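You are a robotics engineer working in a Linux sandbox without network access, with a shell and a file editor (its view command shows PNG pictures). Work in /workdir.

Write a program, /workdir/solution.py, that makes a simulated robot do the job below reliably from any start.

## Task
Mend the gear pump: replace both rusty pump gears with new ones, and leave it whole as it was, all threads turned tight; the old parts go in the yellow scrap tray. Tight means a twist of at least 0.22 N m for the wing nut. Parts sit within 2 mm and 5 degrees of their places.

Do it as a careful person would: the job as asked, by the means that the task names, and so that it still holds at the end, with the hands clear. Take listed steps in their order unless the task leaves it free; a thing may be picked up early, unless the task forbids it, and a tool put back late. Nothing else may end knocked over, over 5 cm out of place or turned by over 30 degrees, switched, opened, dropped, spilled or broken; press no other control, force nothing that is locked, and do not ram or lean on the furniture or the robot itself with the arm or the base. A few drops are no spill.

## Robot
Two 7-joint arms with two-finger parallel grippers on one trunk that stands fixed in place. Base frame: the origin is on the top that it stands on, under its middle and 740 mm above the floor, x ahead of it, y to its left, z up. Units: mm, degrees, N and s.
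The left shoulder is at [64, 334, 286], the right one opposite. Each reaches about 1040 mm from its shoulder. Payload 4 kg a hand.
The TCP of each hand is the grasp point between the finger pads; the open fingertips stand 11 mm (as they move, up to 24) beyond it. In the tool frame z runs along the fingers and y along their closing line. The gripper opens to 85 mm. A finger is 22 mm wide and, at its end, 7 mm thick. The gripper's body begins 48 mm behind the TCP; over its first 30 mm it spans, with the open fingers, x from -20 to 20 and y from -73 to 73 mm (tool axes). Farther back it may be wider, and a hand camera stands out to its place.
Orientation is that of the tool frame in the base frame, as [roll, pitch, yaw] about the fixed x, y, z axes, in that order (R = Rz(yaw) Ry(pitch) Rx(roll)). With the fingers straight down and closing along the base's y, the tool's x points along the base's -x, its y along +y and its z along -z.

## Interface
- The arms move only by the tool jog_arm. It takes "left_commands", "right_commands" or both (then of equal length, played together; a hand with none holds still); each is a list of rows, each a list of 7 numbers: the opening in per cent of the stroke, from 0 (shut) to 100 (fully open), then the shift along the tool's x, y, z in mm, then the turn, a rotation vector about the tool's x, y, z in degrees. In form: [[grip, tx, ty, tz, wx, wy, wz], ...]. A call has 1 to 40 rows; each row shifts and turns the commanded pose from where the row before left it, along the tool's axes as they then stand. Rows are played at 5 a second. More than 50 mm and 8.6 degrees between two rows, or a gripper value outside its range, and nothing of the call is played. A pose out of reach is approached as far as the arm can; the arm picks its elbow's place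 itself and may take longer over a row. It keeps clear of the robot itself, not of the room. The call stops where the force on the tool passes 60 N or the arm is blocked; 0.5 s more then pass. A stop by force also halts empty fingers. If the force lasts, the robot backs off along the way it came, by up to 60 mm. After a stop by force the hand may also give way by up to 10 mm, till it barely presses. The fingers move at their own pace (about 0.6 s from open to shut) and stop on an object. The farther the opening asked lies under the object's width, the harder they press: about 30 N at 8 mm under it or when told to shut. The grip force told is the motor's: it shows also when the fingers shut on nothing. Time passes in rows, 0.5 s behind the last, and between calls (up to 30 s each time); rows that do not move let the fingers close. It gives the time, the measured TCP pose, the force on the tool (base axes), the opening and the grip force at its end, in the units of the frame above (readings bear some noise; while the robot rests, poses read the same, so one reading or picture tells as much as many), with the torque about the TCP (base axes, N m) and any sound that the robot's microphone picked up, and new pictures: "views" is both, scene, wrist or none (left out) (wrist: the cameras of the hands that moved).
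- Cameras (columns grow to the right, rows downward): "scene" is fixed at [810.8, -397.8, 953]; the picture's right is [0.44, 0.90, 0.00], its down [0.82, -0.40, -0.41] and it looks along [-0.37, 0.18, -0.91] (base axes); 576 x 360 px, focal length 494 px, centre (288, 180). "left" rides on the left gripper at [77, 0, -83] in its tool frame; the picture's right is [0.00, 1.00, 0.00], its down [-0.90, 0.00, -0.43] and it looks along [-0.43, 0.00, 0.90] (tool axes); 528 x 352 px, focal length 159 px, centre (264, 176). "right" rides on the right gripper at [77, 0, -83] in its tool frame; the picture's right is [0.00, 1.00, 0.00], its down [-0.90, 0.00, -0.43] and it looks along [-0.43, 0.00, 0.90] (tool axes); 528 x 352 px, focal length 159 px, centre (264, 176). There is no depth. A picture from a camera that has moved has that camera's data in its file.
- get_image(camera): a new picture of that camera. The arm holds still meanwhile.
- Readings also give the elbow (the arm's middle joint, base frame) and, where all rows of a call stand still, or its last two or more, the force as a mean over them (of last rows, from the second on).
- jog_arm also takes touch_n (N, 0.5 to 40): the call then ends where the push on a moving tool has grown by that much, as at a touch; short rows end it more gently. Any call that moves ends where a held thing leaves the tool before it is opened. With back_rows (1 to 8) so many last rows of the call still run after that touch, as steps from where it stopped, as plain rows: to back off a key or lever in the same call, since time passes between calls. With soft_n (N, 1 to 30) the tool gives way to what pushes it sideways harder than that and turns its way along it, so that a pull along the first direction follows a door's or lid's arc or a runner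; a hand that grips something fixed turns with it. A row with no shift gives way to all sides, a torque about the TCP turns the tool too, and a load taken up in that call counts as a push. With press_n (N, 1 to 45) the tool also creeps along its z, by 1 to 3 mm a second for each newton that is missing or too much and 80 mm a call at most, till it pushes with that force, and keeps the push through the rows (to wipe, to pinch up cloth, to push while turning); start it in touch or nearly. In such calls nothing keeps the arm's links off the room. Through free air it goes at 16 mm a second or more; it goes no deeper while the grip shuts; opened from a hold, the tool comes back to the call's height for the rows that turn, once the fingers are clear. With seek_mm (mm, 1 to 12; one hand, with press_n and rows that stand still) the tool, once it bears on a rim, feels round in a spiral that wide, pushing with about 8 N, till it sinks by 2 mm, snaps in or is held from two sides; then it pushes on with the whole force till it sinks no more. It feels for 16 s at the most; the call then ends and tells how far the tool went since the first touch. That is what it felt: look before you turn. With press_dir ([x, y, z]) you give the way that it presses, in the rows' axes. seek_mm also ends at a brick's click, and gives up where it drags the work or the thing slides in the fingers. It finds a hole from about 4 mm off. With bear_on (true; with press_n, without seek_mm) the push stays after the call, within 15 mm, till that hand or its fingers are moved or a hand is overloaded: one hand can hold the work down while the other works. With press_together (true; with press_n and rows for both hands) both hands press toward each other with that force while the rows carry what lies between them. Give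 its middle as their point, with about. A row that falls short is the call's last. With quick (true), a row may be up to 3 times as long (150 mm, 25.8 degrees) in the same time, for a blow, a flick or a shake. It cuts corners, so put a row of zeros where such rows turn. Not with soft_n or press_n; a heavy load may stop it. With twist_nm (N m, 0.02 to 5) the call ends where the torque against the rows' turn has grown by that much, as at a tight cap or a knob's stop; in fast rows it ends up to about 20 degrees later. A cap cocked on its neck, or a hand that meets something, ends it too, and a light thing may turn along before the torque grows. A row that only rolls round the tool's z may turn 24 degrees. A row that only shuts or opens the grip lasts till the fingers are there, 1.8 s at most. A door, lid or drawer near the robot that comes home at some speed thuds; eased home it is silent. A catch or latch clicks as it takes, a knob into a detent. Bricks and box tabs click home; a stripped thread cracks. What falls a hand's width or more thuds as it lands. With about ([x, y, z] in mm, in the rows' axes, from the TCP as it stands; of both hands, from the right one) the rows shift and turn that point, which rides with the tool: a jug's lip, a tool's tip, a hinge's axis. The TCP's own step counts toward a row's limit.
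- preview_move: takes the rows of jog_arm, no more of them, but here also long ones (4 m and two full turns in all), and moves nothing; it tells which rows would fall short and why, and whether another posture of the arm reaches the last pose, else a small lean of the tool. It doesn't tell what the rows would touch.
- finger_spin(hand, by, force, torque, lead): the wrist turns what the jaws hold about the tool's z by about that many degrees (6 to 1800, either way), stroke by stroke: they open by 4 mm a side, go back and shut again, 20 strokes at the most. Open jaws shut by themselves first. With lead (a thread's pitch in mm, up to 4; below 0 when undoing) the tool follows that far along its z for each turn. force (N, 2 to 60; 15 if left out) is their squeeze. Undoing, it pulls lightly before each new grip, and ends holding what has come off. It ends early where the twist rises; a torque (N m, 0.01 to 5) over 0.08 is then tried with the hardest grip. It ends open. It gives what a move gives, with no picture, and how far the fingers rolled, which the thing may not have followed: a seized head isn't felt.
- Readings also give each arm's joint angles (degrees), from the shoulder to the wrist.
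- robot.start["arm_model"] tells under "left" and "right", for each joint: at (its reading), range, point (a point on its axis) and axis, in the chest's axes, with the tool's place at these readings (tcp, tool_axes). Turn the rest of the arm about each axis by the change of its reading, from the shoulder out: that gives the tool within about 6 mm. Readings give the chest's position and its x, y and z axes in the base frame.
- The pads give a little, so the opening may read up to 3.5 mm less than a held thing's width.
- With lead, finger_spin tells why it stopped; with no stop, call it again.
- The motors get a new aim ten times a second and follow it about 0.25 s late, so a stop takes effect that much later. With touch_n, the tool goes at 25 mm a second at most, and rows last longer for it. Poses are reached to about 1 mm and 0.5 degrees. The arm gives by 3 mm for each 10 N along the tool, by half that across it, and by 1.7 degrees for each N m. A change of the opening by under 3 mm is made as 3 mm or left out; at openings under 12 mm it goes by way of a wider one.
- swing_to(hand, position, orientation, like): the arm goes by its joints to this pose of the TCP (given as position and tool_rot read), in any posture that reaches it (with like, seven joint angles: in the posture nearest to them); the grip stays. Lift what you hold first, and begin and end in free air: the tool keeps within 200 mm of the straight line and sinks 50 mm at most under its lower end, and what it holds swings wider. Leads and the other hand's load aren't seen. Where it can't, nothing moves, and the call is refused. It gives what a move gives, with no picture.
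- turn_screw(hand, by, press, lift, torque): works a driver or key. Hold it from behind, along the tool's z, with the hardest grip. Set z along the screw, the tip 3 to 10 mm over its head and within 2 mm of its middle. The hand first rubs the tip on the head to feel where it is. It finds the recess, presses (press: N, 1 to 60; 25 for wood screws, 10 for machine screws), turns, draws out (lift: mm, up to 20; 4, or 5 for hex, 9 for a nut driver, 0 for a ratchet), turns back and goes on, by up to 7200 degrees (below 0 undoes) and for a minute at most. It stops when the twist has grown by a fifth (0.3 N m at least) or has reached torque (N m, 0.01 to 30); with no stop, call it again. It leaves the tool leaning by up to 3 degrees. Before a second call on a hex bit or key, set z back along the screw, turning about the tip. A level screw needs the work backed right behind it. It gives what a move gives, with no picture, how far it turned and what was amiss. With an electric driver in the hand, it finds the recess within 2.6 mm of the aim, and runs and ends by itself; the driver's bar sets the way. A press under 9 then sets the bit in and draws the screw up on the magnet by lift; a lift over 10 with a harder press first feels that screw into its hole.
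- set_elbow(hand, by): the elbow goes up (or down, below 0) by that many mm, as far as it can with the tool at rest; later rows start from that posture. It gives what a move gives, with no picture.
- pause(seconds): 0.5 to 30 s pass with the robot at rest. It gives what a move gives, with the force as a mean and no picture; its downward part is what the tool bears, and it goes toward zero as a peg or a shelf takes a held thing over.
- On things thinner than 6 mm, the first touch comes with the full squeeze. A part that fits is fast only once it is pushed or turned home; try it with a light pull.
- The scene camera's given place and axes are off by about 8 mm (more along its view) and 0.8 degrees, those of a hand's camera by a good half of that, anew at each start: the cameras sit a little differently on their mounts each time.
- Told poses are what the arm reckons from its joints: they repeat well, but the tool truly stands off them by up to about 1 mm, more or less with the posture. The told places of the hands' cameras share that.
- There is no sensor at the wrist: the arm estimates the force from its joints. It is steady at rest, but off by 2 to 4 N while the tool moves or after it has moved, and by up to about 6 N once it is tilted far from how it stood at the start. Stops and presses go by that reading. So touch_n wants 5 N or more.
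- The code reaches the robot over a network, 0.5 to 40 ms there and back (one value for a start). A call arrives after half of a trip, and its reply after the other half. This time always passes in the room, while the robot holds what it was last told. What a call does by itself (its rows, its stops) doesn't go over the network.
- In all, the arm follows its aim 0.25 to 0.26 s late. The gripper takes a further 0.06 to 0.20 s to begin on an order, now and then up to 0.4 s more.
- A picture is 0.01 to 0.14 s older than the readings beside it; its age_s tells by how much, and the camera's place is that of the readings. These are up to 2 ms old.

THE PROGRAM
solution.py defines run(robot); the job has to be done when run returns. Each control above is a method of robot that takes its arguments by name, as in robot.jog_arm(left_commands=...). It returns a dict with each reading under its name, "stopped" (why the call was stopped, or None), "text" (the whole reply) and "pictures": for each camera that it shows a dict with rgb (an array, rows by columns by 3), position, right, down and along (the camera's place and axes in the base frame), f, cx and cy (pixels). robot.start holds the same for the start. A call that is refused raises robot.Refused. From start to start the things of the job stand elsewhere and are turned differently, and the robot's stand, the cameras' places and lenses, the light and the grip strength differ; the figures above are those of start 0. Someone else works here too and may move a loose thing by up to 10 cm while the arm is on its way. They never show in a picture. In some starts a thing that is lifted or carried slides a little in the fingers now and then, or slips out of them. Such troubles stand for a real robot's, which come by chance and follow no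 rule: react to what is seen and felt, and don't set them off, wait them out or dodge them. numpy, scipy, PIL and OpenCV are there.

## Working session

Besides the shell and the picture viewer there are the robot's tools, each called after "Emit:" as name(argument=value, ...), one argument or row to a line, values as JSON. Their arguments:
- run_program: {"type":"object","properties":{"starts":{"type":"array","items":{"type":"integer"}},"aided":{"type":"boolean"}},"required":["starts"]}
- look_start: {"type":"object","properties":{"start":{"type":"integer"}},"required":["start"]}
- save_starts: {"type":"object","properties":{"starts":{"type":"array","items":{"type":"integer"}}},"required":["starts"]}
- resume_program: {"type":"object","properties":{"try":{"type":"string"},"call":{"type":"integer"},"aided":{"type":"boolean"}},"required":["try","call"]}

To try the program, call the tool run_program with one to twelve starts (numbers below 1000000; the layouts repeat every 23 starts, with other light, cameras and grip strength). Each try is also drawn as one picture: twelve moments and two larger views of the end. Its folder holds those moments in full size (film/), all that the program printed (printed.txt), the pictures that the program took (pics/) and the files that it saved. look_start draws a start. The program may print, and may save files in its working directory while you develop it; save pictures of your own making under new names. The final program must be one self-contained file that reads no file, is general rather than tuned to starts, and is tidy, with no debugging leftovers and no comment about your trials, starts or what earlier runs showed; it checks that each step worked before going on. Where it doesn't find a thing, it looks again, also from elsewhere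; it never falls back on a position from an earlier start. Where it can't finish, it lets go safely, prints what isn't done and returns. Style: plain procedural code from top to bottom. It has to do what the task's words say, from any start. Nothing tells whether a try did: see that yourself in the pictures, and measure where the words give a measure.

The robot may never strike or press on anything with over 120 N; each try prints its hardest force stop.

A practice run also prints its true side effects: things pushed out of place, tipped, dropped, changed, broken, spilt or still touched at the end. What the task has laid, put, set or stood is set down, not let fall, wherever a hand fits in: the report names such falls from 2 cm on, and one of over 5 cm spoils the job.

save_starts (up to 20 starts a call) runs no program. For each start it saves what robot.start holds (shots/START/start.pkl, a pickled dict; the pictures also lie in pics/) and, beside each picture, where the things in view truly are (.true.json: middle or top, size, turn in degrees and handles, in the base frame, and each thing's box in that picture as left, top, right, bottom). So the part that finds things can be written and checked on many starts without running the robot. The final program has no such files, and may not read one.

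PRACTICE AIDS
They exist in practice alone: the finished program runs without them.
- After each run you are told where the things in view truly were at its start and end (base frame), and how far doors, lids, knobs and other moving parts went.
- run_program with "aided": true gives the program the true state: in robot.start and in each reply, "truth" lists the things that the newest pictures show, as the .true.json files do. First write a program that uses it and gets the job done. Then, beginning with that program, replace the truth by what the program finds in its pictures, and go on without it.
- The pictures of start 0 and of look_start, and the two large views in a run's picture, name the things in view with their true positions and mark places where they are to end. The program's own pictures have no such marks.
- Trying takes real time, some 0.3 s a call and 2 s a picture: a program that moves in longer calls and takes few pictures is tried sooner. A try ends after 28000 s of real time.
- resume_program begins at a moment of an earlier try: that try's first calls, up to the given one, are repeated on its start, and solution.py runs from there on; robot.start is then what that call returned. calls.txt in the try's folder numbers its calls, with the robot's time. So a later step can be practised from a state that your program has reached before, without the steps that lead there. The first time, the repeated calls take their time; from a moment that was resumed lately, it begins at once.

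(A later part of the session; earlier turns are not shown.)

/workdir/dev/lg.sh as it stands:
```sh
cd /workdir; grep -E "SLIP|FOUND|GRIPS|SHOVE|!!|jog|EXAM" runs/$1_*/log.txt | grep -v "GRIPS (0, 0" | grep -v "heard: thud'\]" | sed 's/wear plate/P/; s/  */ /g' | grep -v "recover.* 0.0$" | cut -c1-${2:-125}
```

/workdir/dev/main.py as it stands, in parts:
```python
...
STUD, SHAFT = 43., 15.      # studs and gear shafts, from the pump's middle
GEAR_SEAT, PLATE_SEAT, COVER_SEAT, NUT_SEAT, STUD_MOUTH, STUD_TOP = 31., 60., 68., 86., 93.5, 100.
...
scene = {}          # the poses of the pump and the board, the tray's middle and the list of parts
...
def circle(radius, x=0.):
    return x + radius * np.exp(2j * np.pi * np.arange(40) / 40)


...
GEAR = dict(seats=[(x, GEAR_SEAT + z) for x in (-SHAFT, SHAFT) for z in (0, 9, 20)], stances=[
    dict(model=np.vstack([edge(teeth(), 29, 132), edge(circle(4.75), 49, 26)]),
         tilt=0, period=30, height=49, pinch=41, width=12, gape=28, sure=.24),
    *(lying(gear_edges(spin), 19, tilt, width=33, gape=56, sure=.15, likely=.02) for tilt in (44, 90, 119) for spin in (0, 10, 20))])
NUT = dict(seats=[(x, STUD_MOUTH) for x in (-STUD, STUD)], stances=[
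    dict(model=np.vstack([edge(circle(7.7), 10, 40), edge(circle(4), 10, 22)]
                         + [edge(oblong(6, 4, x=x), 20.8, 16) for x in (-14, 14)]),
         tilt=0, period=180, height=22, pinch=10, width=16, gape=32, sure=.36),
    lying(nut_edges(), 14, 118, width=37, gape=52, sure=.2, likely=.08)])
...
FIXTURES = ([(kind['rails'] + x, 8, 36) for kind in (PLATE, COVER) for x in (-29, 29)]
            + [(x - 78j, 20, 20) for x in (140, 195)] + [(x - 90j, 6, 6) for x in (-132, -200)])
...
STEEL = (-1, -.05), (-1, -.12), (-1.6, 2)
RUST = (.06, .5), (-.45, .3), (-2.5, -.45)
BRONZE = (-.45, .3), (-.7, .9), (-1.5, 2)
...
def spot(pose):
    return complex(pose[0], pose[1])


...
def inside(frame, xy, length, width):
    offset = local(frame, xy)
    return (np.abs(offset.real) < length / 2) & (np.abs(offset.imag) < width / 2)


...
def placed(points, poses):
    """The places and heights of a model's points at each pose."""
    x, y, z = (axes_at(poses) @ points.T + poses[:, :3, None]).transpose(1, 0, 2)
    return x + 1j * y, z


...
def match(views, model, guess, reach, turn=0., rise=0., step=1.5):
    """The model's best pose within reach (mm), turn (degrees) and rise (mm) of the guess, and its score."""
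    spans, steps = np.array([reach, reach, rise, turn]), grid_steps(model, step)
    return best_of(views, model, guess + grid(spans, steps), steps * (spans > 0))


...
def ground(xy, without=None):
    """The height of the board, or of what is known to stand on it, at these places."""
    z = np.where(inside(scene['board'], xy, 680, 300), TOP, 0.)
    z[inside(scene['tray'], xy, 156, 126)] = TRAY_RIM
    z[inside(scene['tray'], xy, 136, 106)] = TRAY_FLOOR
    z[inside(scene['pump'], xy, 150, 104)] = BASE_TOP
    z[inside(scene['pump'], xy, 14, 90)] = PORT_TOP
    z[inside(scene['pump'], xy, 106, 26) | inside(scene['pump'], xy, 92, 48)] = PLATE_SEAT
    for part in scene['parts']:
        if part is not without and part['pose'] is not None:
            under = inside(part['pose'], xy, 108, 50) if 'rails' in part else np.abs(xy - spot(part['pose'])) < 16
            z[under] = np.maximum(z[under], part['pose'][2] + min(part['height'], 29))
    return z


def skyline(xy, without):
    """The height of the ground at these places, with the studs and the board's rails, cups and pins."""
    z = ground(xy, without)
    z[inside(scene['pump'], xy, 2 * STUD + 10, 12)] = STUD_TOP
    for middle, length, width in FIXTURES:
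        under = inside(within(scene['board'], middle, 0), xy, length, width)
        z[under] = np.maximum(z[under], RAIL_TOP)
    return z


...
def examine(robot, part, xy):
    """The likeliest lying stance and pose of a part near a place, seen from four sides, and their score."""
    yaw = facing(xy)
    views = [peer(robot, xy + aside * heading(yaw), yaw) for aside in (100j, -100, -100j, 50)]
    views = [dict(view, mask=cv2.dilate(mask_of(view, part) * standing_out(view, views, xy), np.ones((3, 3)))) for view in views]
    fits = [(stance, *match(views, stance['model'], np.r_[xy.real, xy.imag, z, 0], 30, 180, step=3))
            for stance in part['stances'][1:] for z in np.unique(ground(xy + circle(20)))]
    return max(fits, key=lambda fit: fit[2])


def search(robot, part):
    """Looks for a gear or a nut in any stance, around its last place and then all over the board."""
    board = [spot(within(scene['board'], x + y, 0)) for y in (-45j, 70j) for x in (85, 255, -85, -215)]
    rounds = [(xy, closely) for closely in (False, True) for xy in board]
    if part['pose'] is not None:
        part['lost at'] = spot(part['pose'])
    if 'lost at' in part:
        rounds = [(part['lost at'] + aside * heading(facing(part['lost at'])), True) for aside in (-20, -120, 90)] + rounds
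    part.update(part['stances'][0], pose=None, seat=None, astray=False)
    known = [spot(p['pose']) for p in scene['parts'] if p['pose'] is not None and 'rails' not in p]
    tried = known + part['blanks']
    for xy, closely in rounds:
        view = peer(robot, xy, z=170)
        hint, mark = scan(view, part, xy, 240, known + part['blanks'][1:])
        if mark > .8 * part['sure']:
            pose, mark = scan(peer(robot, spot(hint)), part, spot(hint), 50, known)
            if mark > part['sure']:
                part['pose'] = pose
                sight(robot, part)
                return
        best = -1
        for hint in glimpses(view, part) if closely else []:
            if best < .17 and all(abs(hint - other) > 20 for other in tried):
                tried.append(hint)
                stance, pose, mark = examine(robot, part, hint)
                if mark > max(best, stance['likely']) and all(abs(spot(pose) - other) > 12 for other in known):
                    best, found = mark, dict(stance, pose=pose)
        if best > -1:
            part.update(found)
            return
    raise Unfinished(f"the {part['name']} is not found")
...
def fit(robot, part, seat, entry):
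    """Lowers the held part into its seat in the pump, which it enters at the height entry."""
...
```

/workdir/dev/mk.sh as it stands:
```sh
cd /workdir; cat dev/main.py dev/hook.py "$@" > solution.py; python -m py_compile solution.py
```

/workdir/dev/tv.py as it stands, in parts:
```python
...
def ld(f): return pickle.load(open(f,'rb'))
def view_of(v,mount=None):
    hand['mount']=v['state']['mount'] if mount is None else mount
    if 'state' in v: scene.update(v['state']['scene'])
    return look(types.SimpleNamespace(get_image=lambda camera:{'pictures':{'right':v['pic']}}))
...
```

```bash
cd /workdir && python - <<'E'
s=open('dev/main.py').read()
def sub(old,new,cnt=1):
    global s
    assert s.count(old)==cnt,(s.count(old),old)
    s=s.replace(old,new)
def cut(a,b,new):
    global s
    i=s.index(a); j=s.index(b,i); s=s[:i]+new+s[j:]
sub("RUST = (.06, .5), (-.45, .3), (-2.5, -.45)","RUST = (.06, .44), (-.16, .3), (-2.5, -.45)")
cut("    for part in scene['parts']:\n        if part is not without and part['pose']","    for middle, length, width in FIXTURES","""    for part in scene['parts']:
        if part is not without and 'rails' in part:
            under = inside(part['pose'], xy, 108, 50)
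            z[under] = np.maximum(z[under], part['pose'][2] + part['height'])
    return z


def skyline(xy, without):
    \"\"\"The height of the ground at these places, with the studs, the small parts and the board's rails, cups and pins.\"\"\"
    z = ground(xy, without)
    z[inside(scene['pump'], xy, 2 * STUD + 10, 12)] = STUD_TOP
    for part in scene['parts']:
        if part is not without and part['pose'] is not None:
            under = np.abs(xy - spot(part['pose'])) < 16
            z[under] = np.maximum(z[under], part['pose'][2] + min(part['height'], 29))
""")
sub('''"""The height of the board, or of what is known to stand on it, at these places."""''','''"""The height of the table, the board, the tray, the pump, the plate or the cover at these places."""''')
cut("    fits = [(stance, *match(views, stance['model']","def search(robot","""    fits = []
    for z in np.unique(ground(xy + circle(20))):
        for stance in part['stances'][1:]:
            pose, mark = match(views, stance['model'], np.r_[xy.real, xy.imag, z, 0], 27, 180, step=3)
            points, heights = placed(stance['model'][:, 0], pose[None])
            sunk = np.maximum(ground(points) - heights, 0).mean()
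            fits.append((stance, pose, mark - .02 * max(sunk - 2, 0)))
    return max(fits, key=lambda fit: fit[2])


""")
sub("if p['pose'] is not None and 'rails' not in p]","if p['pose'] is not None and p['colour'] is part['colour']]")
sub("    tried = known + part['blanks']\n","    tried = list(part['blanks'])\n")
sub("if best < .17 and all(abs(hint - other) > 20 for other in tried):","if best < .12 and all(abs(hint - other) > 20 for other in tried) and all(abs(hint - other) > 10 for other in known):")
open('dev/main.py','w').write(s)
E
cat > dev/t26.py <<'E'
from tv import *
from multiprocessing import Pool
cv2.setNumThreads(1)
KIND={'wing nut':(NUT,STEEL),'rusty gear':(GEAR,RUST),'new gear':(GEAR,STEEL)}
def job(a):
    run,n,xy,name,old=a
    V=[ld(glob.glob(f'/workdir/runs/{run}/s{k:03d}_*')[0]) for k in range(n-3,n+1)]; vs=[view_of(v) for v in V]
    it=iter(vs); main.peer=lambda *a,**k: next(it)
    part=dict(KIND[name][0],colour=KIND[name][1])
    st,pose,mark=main.examine(None,part,xy)
    T=[t for v in V for t in v['truth'] or [] if t['name'].startswith(name[:3]) and t['name'].endswith(name[-3:])]
    t=min(T,key=lambda t:abs(spot(t['centre'])-spot(pose))) if T else None
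    return f"{run[:3]} {n} {name[:3]} {st['tilt']} {pose.round()} {mark:.2f} was {old} "+(f"d={abs(spot(t['centre'])-spot(pose)):.0f} tilt {t['tilt']}" if t else '')
jobs=[]
for d in sorted(glob.glob('/workdir/runs/02[1-6]_*')+glob.glob('/workdir/runs/03[23]_*')):
    seen=[]
    for l in open(d+'/log.txt'):
        m=re.search(r'== \w+ (.*)',l)
        if m: name=m.group(1)
        m=re.search(r's(\d+) EXAMINE (\(.*?\)) (\d+) .*?\] ([-0-9.]+)',l)
        if m:
            xy=complex(m.group(2))
            if all(abs(xy-o)>12 for o in seen): seen.append(xy); jobs.append((d.split('/')[-1],int(m.group(1)),xy,name,m.group(3)+':'+m.group(4)))
print(len(jobs))
for r in Pool(2).imap(job,jobs): print(r,flush=True)
E
cd dev && OMP_NUM_THREADS=1 OPENBLAS_NUM_THREADS=1 timeout 560 python t26.py | sed 's/  */ /g'
```

```text
48
021 9 new 90 [ 512. -187. 60. -13.] -0.08 was 90:-0.14 d=113 tilt 0
021 13 new 90 [ 438. -338. 0. -18.] -0.18 was 90:-0.01 d=151 tilt 119
021 17 new 90 [ 484. -349. 12. 90.] -0.17 was 90:-0.00 d=105 tilt 119
021 21 new 119 [ 593. -340. 12. -27.] 0.08 was 119:-0.01 d=4 tilt 119
021 25 new 90 [ 501. -197. 50. -89.] -0.05 was 90:-0.17 d=121 tilt 0
021 29 new 90 [ 505. -198. 60. 87.] -0.11 was 90:-0.09 d=123 tilt 0
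021 34 new 90 [ 578. -346. 0. -183.] 0.04 was 90:-0.08 d=14 tilt 119
021 39 new 119 [ 436. -182. 60. 127.] -0.07 was 119:-0.10 d=111 tilt 0
021 43 new 90 [ 431. -333. 0. -178.] -0.19 was 90:0.01 d=158 tilt 119
021 56 new 90 [ 450. -332. 0. -1.] -0.19 was 90:-0.01 d=139 tilt 119
021 62 new 90 [ 499. -171. 50. 90.] -0.03 was 90:-0.11 d=94 tilt 0
021 114 new 119 [ 436. -186. 60. 134.] -0.05 was 119:-0.08 d=114 tilt 0
022 9 new 90 [ 499. -332. 0. -0.] -0.18 was 90:-0.21 d=89 tilt 90
022 13 new 90 [ 481. -349. 12. 91.] -0.16 was 90:-0.24 d=111 tilt 90
022 17 new 90 [ 581. -310. 12. 168.] 0.17 was 90:0.17 d=4 tilt 90
023 37 win 118 [ 540. -281. 12. 151.] 0.29 was 118:0.29 d=4 tilt 118
024 51 new 90 [ 526. -315. 12. 166.] 0.12 was 90:0.12 
025 47 new 90 [ 415. -393. 0. 23.] -0.15 was 90:-0.22 
025 51 new 90 [ 635. -312. 12. 2.] 0.18 was 90:0.18 
026 23 win 118 [358. -32. 0. -41.] -0.29 was 118:-0.29 
026 27 win 118 [ 497. -103. 12. -188.] 0.24 was 118:0.24 
026 34 win 118 [ 663. -309. 12. -88.] 0.23 was 118:0.23 
026 68 new 119 [ 789. -282. 12. -51.] 0.10 was 119:0.10 
026 77 new 90 [ 325. -335. 0. -90.] -0.21 was 90:-0.22 
026 81 new 90 [ 487. -272. 12. -92.] 0.20 was 90:0.20 
026 52 new 90 [ 711. -316. 12. -130.] 0.07 was 90:0.07 
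032 28 win 118 [ 472. -191. 30. 30.] -0.43 was 118:-0.32 d=117 tilt 118
032 32 win 118 [ 551. -102. 12. -96.] 0.20 was 118:0.20 d=3 tilt 118
032 69 win 118 [ 499. -103. 12. -93.] 0.20 was 118:0.20 d=4 tilt 118
032 115 rus 90 [ 641. -164. 12. 177.] 0.18 was 90:0.18 d=4 tilt 90
032 129 rus 90 [ 531. -270. 12. -86.] 0.17 was 90:0.13 d=6 tilt 90
032 135 rus 90 [ 530. -270. 12. -92.] 0.23 was 90:0.23 d=6 tilt 90
032 151 rus 90 [ 529. -270. 12. -94.] 0.24 was 90:0.24 d=6 tilt 90
033 16 rus 90 [ 541. -169. 50. -89.] -0.02 was 90:0.10 d=15 tilt 0
033 20 rus 90 [ 541. -198. 50. -91.] -0.00 was 90:0.07 d=14 tilt 0
033 24 rus 90 [ 553. -169. 60. 81.] -0.14 was 90:-0.03 d=20 tilt 0
033 30 rus 90 [ 394. -185. 30. 75.] -0.27 was 90:-0.27 d=146 tilt 0
033 34 rus 90 [ 539. -184. 60. -2.] -0.13 was 119:0.08 d=1 tilt 0
033 46 rus 90 [ 541. -168. 60. 91.] -0.06 was 90:0.03 d=16 tilt 0
033 50 rus 90 [ 559. -190. 60. -17.] -0.17 was 90:-0.04 d=20 tilt 0
033 137 rus 90 [ 547. -197. 60. 92.] -0.06 was 90:0.03 d=15 tilt 0
033 168 rus 90 [ 409. -156. 43. 8.] -0.27 was 90:-0.24 d=134 tilt 0
033 281 rus 90 [ 529. -96. 12. -145.] 0.12 was 90:0.12 d=4 tilt 90
033 312 rus 90 [ 566. -76. 12. -151.] 0.16 was 90:0.16 d=3 tilt 90
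033 349 rus 90 [ 565. -110. 12. -128.] 0.11 was 119:0.12 d=4 tilt 90
033 353 rus 90 [ 558. -122. 12. -95.] -0.00 was 90:0.07 d=18 tilt 90
033 399 rus 90 [ 604. -109. 12. -122.] 0.13 was 90:0.13 d=6 tilt 90
033 448 rus 90 [ 604. -114. 12. -139.] 0.11 was 90:0.11 d=4 tilt 89
```

```bash
cd /workdir && wc dev/*.py && cat dev/mk.sh dev/lg2.sh dev/sum.sh
```

```text
   136   1374   9824 dev/a1.py
    95    668   4857 dev/base.py
    12     55    673 dev/c2.py
     9     40    530 dev/c3.py
    30    158   2313 dev/c4.py
    14     43    676 dev/c5.py
     9     32    546 dev/cal0.py
    57    166   3386 dev/cal1.py
    18     76    965 dev/d1.py
    20     80   1056 dev/d2.py
    36    124   2610 dev/d3.py
    22    136   1280 dev/e1.py
    27    157   1489 dev/e2.py
    28    227   1618 dev/e3.py
    10    107    997 dev/e4.py
    23    218   1948 dev/e5.py
    25    259   2302 dev/e6.py
    26    275   2201 dev/e7.py
    14    148   1136 dev/e8.py
    70    561   3767 dev/eng.py
     1      3     10 dev/few.py
    60    511   4108 dev/hook.py
    28    192   1483 dev/inj.py
  1296   7678  59077 dev/main.py
   828   4374  34064 dev/main_v1.py
   958   5466  42411 dev/main_v2.py
  1072   6045  46873 dev/main_v3.py
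  1105   6323  49034 dev/main_v4.py
  1108   6375  49395 dev/main_v5.py
  1111   6427  49684 dev/main_v6.py
  1153   6749  51990 dev/main_v7.py
  1273   7524  57948 dev/main_v8.py
    13    117   1374 dev/mkstate.py
    22     50   1127 dev/p1.py
    17     72   1025 dev/p10.py
    12     43    858 dev/p11.py
    19     88   1416 dev/p12.py
    26    144   1945 dev/p13.py
     4     15    165 dev/p14.py
    26    110   1918 dev/p15.py
    34    187   2477 dev/p16.py
    24     87   1233 dev/p17.py
    19     63    977 dev/p18.py
    18     79    993 dev/p19.py
    29    123   1648 dev/p2.py
    28    150   1640 dev/p3.py
    13     37    726 dev/p4.py
    17     42    984 dev/p5.py
    13     38    634 dev/p6.py
    33    161   1982 dev/p7.py
    39    132   2615 dev/p8.py
    31    152   2175 dev/p9.py
    19     62   1252 dev/rect.py
    50    155   3167 dev/ref.py
    15    118   1373 dev/st.py
    20    231   1780 dev/state.py
     8     28    455 dev/t20.py
    20    127   1110 dev/t21.py
    14     85    836 dev/t22.py
    11     43    557 dev/t23.py
    13     33    785 dev/t24.py
    15     63    959 dev/t25.py
    25    108   1351 dev/t26.py
    21    162   1322 dev/t5.py
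    21    144   1070 dev/torture.py
    29    152   1877 dev/tv.py
     1      6     75 dev/up.py
   125    911   6379 dev/vis.py
    13     60    755 dev/vw.py
    46    339   2454 dev/x1.py
    23    154   1192 dev/x2.py
     9     71    606 dev/x3.py
    11     86    752 dev/x4.py
    14     81    672 dev/x5.py
    28    178   1325 dev/x6.py
 11662  67858 550267 total
cd /workdir; cat dev/main.py dev/hook.py "$@" > solution.py; python -m py_compile solution.py
sh /workdir/dev/lg.sh $1 170 | sed "s/('wing nut', /(/; s/('rusty pump gear', /(r/; s/('new pump gear', /(n/; s/wing nut/N/; s/rusty gear/R/; s/new gear/G/; s/np.float64//g; s/EXAMINE/EX/" | grep -v "GRIPS ((0.0)" | grep -v "FOUND [NRG] [1-9]" | cut -c1-110
cd /workdir; for d in runs/$1_*; do echo == $d; grep -E "cal|!!|not snug|EXAM|thud" $d/log.txt | cut -c1-130; grep -E " snug" $d/log.txt | sed 's/\[.*,\(.*,.*,.*\)\]/\1/' | tr '\n' ' '; echo; grep LOWER $d/log.txt | sed 's/.*LOWER \([a-z]* *[a-z]*\) off.*short \([-0-9.]*\).*/\1:\2/; s/wing nut/N/; s/new gear/G/; s/rusty gear/R/; s/wear plate/P/; s/cover */C/' | tr '\n' ' '; echo; done
```

```bash
cd /workdir && sed -n 1,520p dev/main.py
```

```text
"""Mends the gear pump with the right hand: wing nuts, cover and wear plate off, rusty gears
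into the tray, new gears in, plate and cover back on, nuts tight.

A part's pose is [x, y, height of its foot, yaw]. The hand's pose is [x, y, z, yaw, lean, tip]
of its pinch point, with the fingers straight down at zero lean and tip. Places on a level
plane and pixels are complex numbers.
"""
import cv2
import numpy as np
from scipy.ndimage import maximum_filter
from scipy.optimize import least_squares, minimize
from scipy.spatial.transform import Rotation

TOP = 12.           # height of the board's top
OVER = 114.         # a carried part's foot clears the pump at this height
HOVER = 130.        # and the empty hand at this one
PINCH = 16.         # the pinch point lies this far beyond the TCP
NADIR = 62.         # the hand stands this far beside a thing to have its camera over it
STUD, SHAFT = 43., 15.      # studs and gear shafts, from the pump's middle
GEAR_SEAT, PLATE_SEAT, COVER_SEAT, NUT_SEAT, STUD_MOUTH, STUD_TOP = 31., 60., 68., 86., 93.5, 100.
RAIL_TOP, BASE_TOP, PORT_TOP, TRAY_FLOOR, TRAY_RIM = 22., 30., 50., 16., 40.
LEAD = 1.25 / 360   # mm of thread for each degree
THREAD = (STUD_MOUTH - NUT_SEAT) / LEAD
TRIES = 12
SHOULDER, WRIST = np.array([62., -335., 286.]), 325.

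hand = {}           # the last reply, the pose aimed at, the opening asked and the camera's mount
scene = {}          # the poses of the pump and the board, the tray's middle and the list of parts


class Mishap(Exception):
    """A step went wrong and may be tried again."""


class Unfinished(Exception):
    """The job cannot go on."""


# ---------------------------------------------------------------- shapes

def heading(yaw):
    return np.exp(1j * np.radians(yaw))


def circle(radius, x=0.):
    return x + radius * np.exp(2j * np.pi * np.arange(40) / 40)


def oblong(length, width, radius=0., x=0.):
    arc = radius * np.exp(.5j * np.pi * np.linspace(0, 1, 8))
    corner = length / 2 - radius + 1j * (width / 2 - radius)
    corners = (corner, -corner.conjugate(), -corner, corner.conjugate())
    return x + np.concatenate([c + arc * 1j ** k for k, c in enumerate(corners)])


def teeth():
    tooth = np.array([12.25 - 1.95j, 16.2 - .5j, 16.2 + .5j, 12.25 + 1.95j])
    return np.concatenate([tooth * np.exp(1j * np.pi * k / 6) for k in range(12)])


def edge(outline, z, count, faces=1):
    """Points on a level outline, each with its direction and the way it faces: up, down (-1) or out (0)."""
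    run = np.r_[0, np.cumsum(np.abs(np.roll(outline, -1) - outline))]
    at = (np.arange(count) + .5) * run[-1] / count
    before, here, after = (np.interp(at + d, run[:-1], outline, period=run[-1]) for d in (-.4, 0, .4))
    way = (after - before) / np.abs(after - before)
    flat = np.c_[here, way, -1j * way * (faces == 0)]
    return np.dstack([flat.real, flat.imag, np.tile([z, 0, faces], (count, 1))])


def rod(xy, low, high, count, faces):
    """Points on an upright edge that faces this level way."""
    return np.array([[[xy.real, xy.imag, z], [0, 0, 1], [faces.real, faces.imag, 0]] for z in np.linspace(low, high, count)])


def slab(outline, height, count):
    return np.vstack([edge(outline, height, count), edge(outline, 0, count, 0)])


def turned(model, axes, angles):
    return model @ Rotation.from_euler(axes, angles, degrees=True).as_matrix().T


def gear_edges(spin):
    """A gear's edges as seen from its side, with its teeth turned by spin."""
    wheel = [edge(teeth(), 29, 72), edge(teeth(), 9, 72, -1)] + [rod(16 * heading(a), 11, 27, 3, heading(a)) for a in range(0, 360, 30)]
    stubs = [edge(circle(5.3), 49, 18), edge(circle(5.3), 0, 18, -1), rod(6j, 33, 47, 12, 1), rod(-6j, 33, 47, 12, 1)]
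    return np.vstack([turned(np.vstack(wheel), 'z', spin)] + stubs)


def nut_edges():
    """A wing nut's edges as seen from its side, with the wings along y."""
    wing = np.array([1 + 8j, 6 + 14j, 14 + 19j, 19 + 18.5j, 21.7 + 15j, 20 + 12j, 10 + 7.5j])
    wings = turned(np.vstack([edge(wing, 1.8, 40), edge(wing.conj(), 1.8, 40)]), 'yz', [-90, 180])
    return np.vstack([wings, edge(circle(7.7), 10, 24, 0), edge(circle(7.7), 0, 24, 0), edge(circle(4), 0, 12, -1)])


def lying(edges, centre, tilt, **more):
    """The stance of a part tipped over by tilt, with its centre over the origin and its top towards -x."""
    model = turned(edges - [[0, 0, centre], [0, 0, 0], [0, 0, 0]], 'y', -tilt)
    low = model[:, 0, 2].min()
    model[:, 0, 2] -= low
    return dict(model=model, tilt=tilt, period=360, height=model[:, 0, 2].max(), pinch=max(-low - 5, 8.5), **more)


BOARD = edge(oblong(679, 298), 0, 300)
BASE = slab(oblong(150, 104.3), 15, 170)
RINGS = np.vstack([edge(circle(7.7, x), 84, 30) for x in (-STUD, STUD)])
STUDS = np.vstack([BASE[np.abs(BASE[:, 1, 0]) > .9]] + [edge(circle(3.2, x), 88, 40) for x in (-STUD, STUD)])
POCKETS = np.vstack([edge(circle(17.6, x), 47.6, 50) for x in (-SHAFT, SHAFT)])
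OPENED = np.vstack([STUDS, edge(oblong(106.5, 47.5, 23.7), 47.6, 80),
                    POCKETS[np.hypot(np.abs(POCKETS[:, 0, 0]) - SHAFT, POCKETS[:, 0, 1]) > 17.4]])
BORES = np.vstack([edge(circle(6, x), 17, 24) for x in (-SHAFT, SHAFT)])     # in the cover's underside

# A kind of part has its seats in the pump and its stances, the upright one first. Of each stance, model: its
# edges; period: the turn that leaves it alike; pinch: the grip's height; width: the opening on it; gape: the
# opening to pass it; sure: the score that tells it is there.
GEAR = dict(seats=[(x, GEAR_SEAT + z) for x in (-SHAFT, SHAFT) for z in (0, 9, 20)], stances=[
    dict(model=np.vstack([edge(teeth(), 29, 132), edge(circle(4.75), 49, 26)]),
         tilt=0, period=30, height=49, pinch=41, width=12, gape=28, sure=.24),
    *(lying(gear_edges(spin), 19, tilt, width=33, gape=56, sure=.15, likely=.02) for tilt in (44, 90, 119) for spin in (0, 10, 20))])
NUT = dict(seats=[(x, STUD_MOUTH) for x in (-STUD, STUD)], stances=[
    dict(model=np.vstack([edge(circle(7.7), 10, 40), edge(circle(4), 10, 22)]
                         + [edge(oblong(6, 4, x=x), 20.8, 16) for x in (-14, 14)]),
         tilt=0, period=180, height=22, pinch=10, width=16, gape=32, sure=.36),
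    lying(nut_edges(), 14, 118, width=37, gape=52, sure=.2, likely=.08)])
PLATE = dict(rails=-165 - 10j, stances=[
    dict(model=np.vstack([slab(oblong(113.3, 55.4, 27.7), 6.7, 100)]
                         + [edge(circle(r, x), 6.7, 20) for r, x in ((4, -STUD), (6, -SHAFT), (6, SHAFT), (4, STUD))]),
         tilt=0, period=180, height=8, pinch=4.5, width=56, gape=75, sure=.25)])
COVER = dict(rails=-165 + 74j, stances=[
    dict(model=np.vstack([slab(oblong(107.8, 49.5, 24.7), 16.8, 100)]
                         + [edge(circle(4.2, x), 17, 20) for x in (-STUD, STUD)]),
         tilt=0, period=180, height=21, pinch=8, width=50, gape=70, sure=.25)])

# Middle, length and width of what is fixed on the board.
FIXTURES = ([(kind['rails'] + x, 8, 36) for kind in (PLATE, COVER) for x in (-29, 29)]
            + [(x - 78j, 20, 20) for x in (140, 195)] + [(x - 90j, 6, 6) for x in (-132, -200)])

# Ranges of redness, yellowness and lightness, measured from the colour of the bare board.
STEEL = (-1, -.05), (-1, -.12), (-1.6, 2)
RUST = (.06, .44), (-.16, .3), (-2.5, -.45)
BRONZE = (-.45, .3), (-.7, .9), (-1.5, 2)
RED = (.2, 2), (-1, .2), (-2, 1)


def spot(pose):
    return complex(pose[0], pose[1])


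def wrap(angle, period):
    return (angle + period / 2) % period - period / 2


def within(frame, offset, z, yaw=0.):
    """The pose at this offset and yaw in the axes of another pose, at height z."""
    xy = spot(frame) + offset * heading(frame[3])
    return np.array([xy.real, xy.imag, z, frame[3] + yaw])


def local(frame, xy):
    return (xy - spot(frame)) / heading(frame[3])


def inside(frame, xy, length, width):
    offset = local(frame, xy)
    return (np.abs(offset.real) < length / 2) & (np.abs(offset.imag) < width / 2)


def seat_pose(seat):
    return within(scene['pump'], *seat)


def grid(spans, steps):
    axes = [np.arange(-(span // step), span // step + 1) * step for span, step in zip(spans, steps)]
    return np.stack(np.meshgrid(*axes, indexing='ij'), -1).reshape(-1, len(axes))


# ---------------------------------------------------------------- seeing

def aimed(view, mount):
    """The view with its camera's place and axes corrected for how it sits on its mount."""
    axes = np.array([view['right'], view['down'], view['along']]).T
    return dict(view, eye=view['position'] + axes @ mount[:3],
                axes=axes @ Rotation.from_rotvec(mount[3:], degrees=True).as_matrix())


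def look(robot):
    """A hand picture with its edge field: at each half pixel the edge's strength and twice its angle."""
    picture = robot.get_image(camera='right')['pictures']['right']
    rgb = cv2.resize(picture['rgb'], None, fx=2, fy=2, interpolation=cv2.INTER_CUBIC).astype(np.float32)
    level = np.log(cv2.GaussianBlur(rgb, (0, 0), 1.) + 40)
    gx, gy = cv2.Sobel(level, -1, 1, 0) / 4, cv2.Sobel(level, -1, 0, 1) / 4
    size = np.sqrt((gx * gx + gy * gy).mean(2)) + 1e-6
    field = np.dstack([(gy * gy - gx * gx).mean(2), -2 * (gx * gy).mean(2)]) / (size * (size + .08))[..., None]
    return aimed(dict(picture, field=field), hand['mount'])


def project(view, xy, z):
    x, y, z = xy.real - view['eye'][0], xy.imag - view['eye'][1], z - view['eye'][2]
    u, v, w = (x * a[0] + y * a[1] + z * a[2] for a in view['axes'].T)
    return (u + 1j * v) * (view['f'] / np.maximum(w, 1)) + complex(view['cx'] - .5, view['cy'] - .5)


def sample(image, pixels):
    return cv2.remap(image, pixels.real.astype(np.float32), pixels.imag.astype(np.float32), cv2.INTER_LINEAR)


def at_level(view, image, xy, z):
    """What an image of this view shows at these places."""
    return sample(image, project(view, xy, z))


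def level_map(middle, length, width, step):
    x, y = np.meshgrid(np.arange(-length / 2, length / 2, step), np.arange(-width / 2, width / 2, step))
    return middle + x + 1j * y


def colours(rgb):
    """Redness, yellowness and lightness, as logarithms."""
    red, green, blue = np.moveaxis(np.log(rgb + np.float32(4)), -1, 0)
    return np.dstack([red - green, green - blue, green])


def tints(view):
    """The picture's colours, measured from that of the bare board in it."""
    picture = colours(view['rgb'])
    xy = spot(scene['board']) + level_map(0, 660, 280, 8) * heading(scene['board'][3])
    board = at_level(view, picture, xy, TOP).reshape(-1, 3)
    wood = (board[:, 0] > .1) & (board[:, 0] < .45) & (board[:, 1] > .2) & (board[:, 1] < .8) & (board[:, 2] > 4)
    if wood.sum() < 20:
        raise Mishap('the board is not in view')
    return picture - np.median(board[wood], axis=0)


def mask_of(view, part):
    """What in the picture has the part's colour."""
    low, high = np.array(part['colour']).T
    tint = cv2.GaussianBlur(tints(view), (0, 0), .6)
    return cv2.GaussianBlur(((low < tint) & (tint < high)).all(2).astype(np.float32), (0, 0), .8)


def standing_out(view, others, xy):
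    """What in the picture does not lie flat on the board or the table around xy, as other views tell."""
    def corners(of, z):
        return project(of, xy + 50 * 1j ** np.arange(4), z).view(float).reshape(4, 2).astype(np.float32)

    def gap(other, z):
        warp = cv2.getPerspectiveTransform(corners(other, z), corners(view, z))
        change = tints(view) - cv2.warpPerspective(tints(other), warp, view['rgb'].shape[1::-1])
        return cv2.GaussianBlur(np.abs(cv2.GaussianBlur(change, (0, 0), 1.5)) @ np.float32([2, 2, .7]), (0, 0), 2)

    gaps = [np.median([gap(other, z) for other in others if other is not view], axis=0) for z in (0, TOP)]
    return np.clip(5 * np.minimum(*gaps) - .7, 0, 1)


def blobs(mask, xy, least):
    """The places of each patch of the mask with at least so many cells, largest first."""
    _, labels, stats, _ = cv2.connectedComponentsWithStats(mask.astype(np.uint8))
    return [xy[labels == k] for k in np.argsort(-stats[:, 4]) if k and stats[k, 4] >= least]


def outline_pose(patch):
    """The pose on the board of the least oblong around these places."""
    (x, y), (length, width), yaw = cv2.minAreaRect(np.c_[patch.real, patch.imag].astype(np.float32))
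    return np.array([x, y, TOP, wrap(yaw + 90 * (width > length), 180)])


def axes_at(poses):
    return Rotation.from_euler('ZYX'[:poses.shape[1] - 3], poses[:, 3:], degrees=True).as_matrix()


def placed(points, poses):
    """The places and heights of a model's points at each pose."""
    x, y, z = (axes_at(poses) @ points.T + poses[:, :3, None]).transpose(1, 0, 2)
    return x + 1j * y, z


def agreement(view, model, poses):
    """How well a view follows the model's edges at each pose, 1 at best; less where they leave its mask."""
    points, ways, faces = model.transpose(1, 0, 2)
    pixels = project(view, *placed(points, poses))
    slope = (project(view, *placed(points + ways, poses)) - pixels) ** 2
    field = sample(view['field'], 2 * pixels + .5 + .5j)
    fit = (field[..., 0] * slope.real + field[..., 1] * slope.imag) / (np.abs(slope) + 1e-9)
    eye = np.einsum('ni,nij->nj', view['eye'] - poses[:, :3], axes_at(poses))
    seen = eye @ faces.T > (points * faces).sum(1)
    marks = (fit * seen).sum(1) / np.maximum(seen.sum(1), 1)
    return marks + .5 * (sample(view['mask'], pixels).mean(1) - 1) if 'mask' in view else marks


def score(views, model, poses):
    return np.concatenate([np.mean([agreement(view, model, poses[k:k + 200]) for view in views], axis=0)
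                           for k in range(0, len(poses), 200)])


def grid_steps(model, step):
    return step * np.array([1, 1, 1.5, 70 / np.hypot(*model[:, 0, :2].T).max()])


def best_of(views, model, poses, steps):
    """Refines the likeliest of these poses by shrinking steps; gives the best and its score."""
    best = poses[np.argsort(-score(views, model[::2], poses))[:8]]
    around = grid(steps > 0, [1] * 4) * steps
    for share in (.6, .4, .25, .15, .08, .04):
        poses = (best[:, None] + share * around).reshape(-1, 4)
        marks = score(views, model, poses)
        best = poses[marks.reshape(len(best), -1).argmax(1) + np.arange(len(best)) * len(around)]
    return poses[marks.argmax()], marks.max()


def match(views, model, guess, reach, turn=0., rise=0., step=1.5):
    """The model's best pose within reach (mm), turn (degrees) and rise (mm) of the guess, and its score."""
    spans, steps = np.array([reach, reach, rise, turn]), grid_steps(model, step)
    return best_of(views, model, guess + grid(spans, steps), steps * (spans > 0))


def match_askew(views, model, xy):
    """The model's best pose around xy at any height, lean and tip, and its score: from blurred edges to sharp ones."""
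    steps, dice = np.array([10, 10, 14, 12, 15, 20]), np.random.default_rng(0)
    poses = [xy.real, xy.imag, TOP + 44, 0, 0, 0] + grid([90, 90, 42, 90, 30, 40], steps)
    for blur, kept in ((8, 2000), (5, 500), (3, 150), (2, 50), (1, 20), (.5, 10), (.1, 5)):
        blurred = [dict(view, field=cv2.GaussianBlur(view['field'], (0, 0), blur)) for view in views]
        marks = score(blurred, model[::int(np.ceil(blur))], poses)
        best = poses[np.argsort(-marks)[:kept]]
        poses = np.vstack([best, np.repeat(best, 60, 0) + (blur + .4) / 20 * steps * dice.normal(size=(60 * kept, 6))])
        poses = poses[(poses[:, 2] > -3) & (np.abs(poses[:, 4:]) < 55).all(1)]
    return best[0], marks.max()


def ground(xy, without=None):
    """The height of the table, the board, the tray, the pump, the plate or the cover at these places."""
    z = np.where(inside(scene['board'], xy, 680, 300), TOP, 0.)
    z[inside(scene['tray'], xy, 156, 126)] = TRAY_RIM
    z[inside(scene['tray'], xy, 136, 106)] = TRAY_FLOOR
    z[inside(scene['pump'], xy, 150, 104)] = BASE_TOP
    z[inside(scene['pump'], xy, 14, 90)] = PORT_TOP
    z[inside(scene['pump'], xy, 106, 26) | inside(scene['pump'], xy, 92, 48)] = PLATE_SEAT
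    for part in scene['parts']:
        if part is not without and 'rails' in part:
            under = inside(part['pose'], xy, 108, 50)
            z[under] = np.maximum(z[under], part['pose'][2] + part['height'])
    return z


def skyline(xy, without):
    """The height of the ground at these places, with the studs, the small parts and the board's rails, cups and pins."""
    z = ground(xy, without)
    z[inside(scene['pump'], xy, 2 * STUD + 10, 12)] = STUD_TOP
    for part in scene['parts']:
        if part is not without and part['pose'] is not None:
            under = np.abs(xy - spot(part['pose'])) < 16
            z[under] = np.maximum(z[under], part['pose'][2] + min(part['height'], 29))
    for middle, length, width in FIXTURES:
        under = inside(within(scene['board'], middle, 0), xy, length, width)
        z[under] = np.maximum(z[under], RAIL_TOP)
    return z


def in_the_way(xy, z, part):
    """How far other things rise over z at these places, on average."""
    return np.maximum(skyline(xy, part) - z, 0).mean()


def in_plain_view(view, xy, z):
    """Whether these places are at the board and clear of the fingers in the picture."""
    row = project(view, xy, z).imag
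    return inside(scene['board'], xy, 840, 370) & (row > 5) & (row < 192)


def scan(view, part, middle, size, shunned):
    """The likeliest upright pose of a small part around middle, and its score."""
    model = part['stances'][0]['model']
    xy = level_map(middle, size, 1.4 * size, 2)
    z = ground(xy)
    pixels = project(view, xy, z + model[0, 0, 2])
    coloured = cv2.blur(sample(mask_of(view, part), pixels), (9, 9))
    busy = cv2.blur(np.linalg.norm(sample(view['field'], 2 * pixels), axis=2), (9, 9))
    keep = (coloured > .15) & (busy > .1) & in_plain_view(view, xy, z + model[0, 0, 2])
    places = np.vstack([np.c_[xy.real[keep], xy.imag[keep], z[keep]], [seat_pose(seat)[:3] for seat in part['seats']]])
    flat = places[:, :2] @ [1, 1j]
    places = places[(np.abs(flat - middle) < size) & (np.abs(flat[:, None] - np.array(shunned)) > 18).all(1)]
    if not len(places):
        return None, 0.
    steps = grid_steps(model, 2) * [1, 1, 0, 1]
    yaws = np.arange(0, part['stances'][0]['period'], steps[3])
    return best_of([view], model, np.c_[np.repeat(places, len(yaws), 0), np.tile(yaws, len(places))], steps)


def glimpses(view, part):
    """Places where the part may lie, the likeliest first: patches of its colour with edges in all directions."""
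    def soft(image, sigma=4.5):
        return cv2.GaussianBlur(image, (0, 0), sigma)

    xy = level_map(spot(view['eye']), 340, 340, 2)
    z = ground(xy) + 15
    coloured, field = at_level(view, mask_of(view, part), xy, z), sample(view['field'], 2 * project(view, xy, z))
    crossed = soft(np.linalg.norm(field, axis=2)) - np.linalg.norm(soft(field), axis=2)
    signs = soft(coloured) * (1 - .6 * soft(coloured, 14)) * crossed * in_plain_view(view, xy, z)
    peaks = (signs == maximum_filter(signs, 17)) & (signs > .075)
    return xy[peaks][np.argsort(inside(scene['pump'], xy[peaks], 130, 90) - signs[peaks])]


def red_base(view):
    """The pump's pose from the red patches of a view from high up, and its score."""
    xy = level_map(spot(view['eye']), 900, 700, 2)
    found = [(None, 0.)]
    for patch in blobs(at_level(view, colours(view['rgb']), xy, BASE_TOP)[..., 0] > .55, xy, 1500)[:4]:
        found.append(match([view], BASE, outline_pose(patch), 20, 6, 16, 2.5))
    return max(found, key=lambda f: f[1])


def calibrate(views, pump):
    """How the hand camera sits on its mount, and the pump's pose, from views of the whole pump."""
    whole, sharp = np.vstack([BASE, RINGS]), np.vstack([STUDS, RINGS])
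    fits = [match([view], whole, pump, 20, 3, 16, 2.5)[0] for view in views]
    seen = [project(view, *placed(whole[:, 0], fit[None])) for view, fit in zip(views, fits)]

    def standing(values):
        return np.array([[values[6], values[7], TOP, values[8]]])

    def misses(values):
        points = placed(whole[:, 0], standing(values))
        gaps = [project(aimed(view, values[:6]), *points) - pixels for view, pixels in zip(views, seen)]
        return np.r_[np.concatenate(gaps).view(float).ravel(), 3 * values[3:6]]

    rough = least_squares(misses, np.r_[hand['mount'], pump[[0, 1, 3]]], loss='soft_l1').x
    unit = np.array([1, 1, 1, .3, .3, .3, 1, 1, .5])

    def lack(change):
        values = rough + change * unit
        return -score([aimed(view, values[:6]) for view in views], sharp, standing(values))[0]

    def slope(change):
        return np.array([lack(change + d) - lack(change - d) for d in .15 * np.eye(9)]) / .3

    best = minimize(lack, np.zeros(9), jac=slope, method='BFGS', options={'maxiter': 60})
    values = rough + best.x * unit
    return values[:6], standing(values)[0], -best.fun


# ---------------------------------------------------------------- moving

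FLIP = Rotation.from_euler('y', 180, degrees=True)


def attitude(pose):
    return Rotation.from_euler('ZYX', pose[3:], degrees=True) * FLIP


def reading(name):
    return np.array(hand['reply']['right_' + name], float)


def measured():
    turned = Rotation.from_euler('xyz', reading('tool_rot'), degrees=True)
    yaw, lean, tip = (turned * FLIP).as_euler('ZYX', degrees=True)
    return np.r_[reading('position') + turned.apply([0, 0, PINCH]), wrap(yaw + 135, 360) - 135, lean, tip]


def upright(xy, z, yaw=0., lean=0.):
    return np.array([xy.real, xy.imag, z, yaw, lean, 0.])


def in_reach(pose):
    return pose[0] > 165 and 260 < np.linalg.norm(pose[:3] - attitude(pose).apply([0, 0, WRIST]) - SHOULDER) < 722


def lean_for(xy, heights, yaw, wish=0.):
    """The lean nearest to the wished one with which the hand reaches a place at all these heights."""
    for more in sorted(range(-36, 37, 2), key=abs):
        if all(in_reach(upright(xy, z, yaw, wish + more)) for z in heights):
            return wish + more
    raise Mishap('a place is out of reach')


def jog(robot, rows, goal, **options):
    """Plays rows that lead to goal; tells whether a touch or a twist ended them."""
    opening = hand['opening'] / .85
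    hand['reply'] = robot.jog_arm(right_commands=[[opening, *map(float, row)] for row in rows], **options)
    stopped = hand['reply']['stopped']
    hand['aim'] = measured() if stopped else goal
    if stopped and (not options or 'left the tool' in stopped):
        raise Mishap(stopped)
    if np.linalg.norm((measured() - hand['aim'])[:3]) > 6:
        hand['aim'] = measured()
        raise Mishap('the arm fell short of its aim')
    return bool(stopped)


def move(robot, goal, step=40., trim=.4, **options):
    """Goes straight to goal, making up for a share (trim) of the error that the hand now has."""
    start = hand['aim'] + trim * (measured() - hand['aim'])
    count = int(max(np.linalg.norm((goal - start)[:3]) / step, np.abs(goal - start)[3:].sum() / 7.5)) + 1
    poses = np.linspace(start, goal, count + 1)
    turns = [attitude(pose) for pose in poses]
    tcps = [pose[:3] - turn.apply([0, 0, PINCH]) for pose, turn in zip(poses, turns)]
    rows = [np.r_[turns[k].inv().apply(tcps[k + 1] - tcps[k]), (turns[k].inv() * turns[k + 1]).as_rotvec(degrees=True)]
            for k in range(count)]
    return any(jog(robot, rows[k:k + 40], poses[min(k + 40, count)], **options) for k in range(0, count, 40))


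def raised(pose, by):
    return pose + [0, 0, by, 0, 0, 0]


def rise_to(robot, z, step=15.):
    if z > hand['aim'][2] + 1:
        move(robot, raised(hand['aim'], z - hand['aim'][2]), step)


def straighten(robot):
    move(robot, hand['aim'] * [1, 1, 1, 1, 0, 0])


def ease_down(robot, goal, **options):
    """Comes down on goal in short moves, each trimming the error of the last."""
    height = min(hand['aim'][2] - goal[2], 14)
    return any(move(robot, raised(goal, height * share), step, .8, **options)
               for share, step in ((.9, 15), (.55, 3), (.25, 3), (0, 3)))
```

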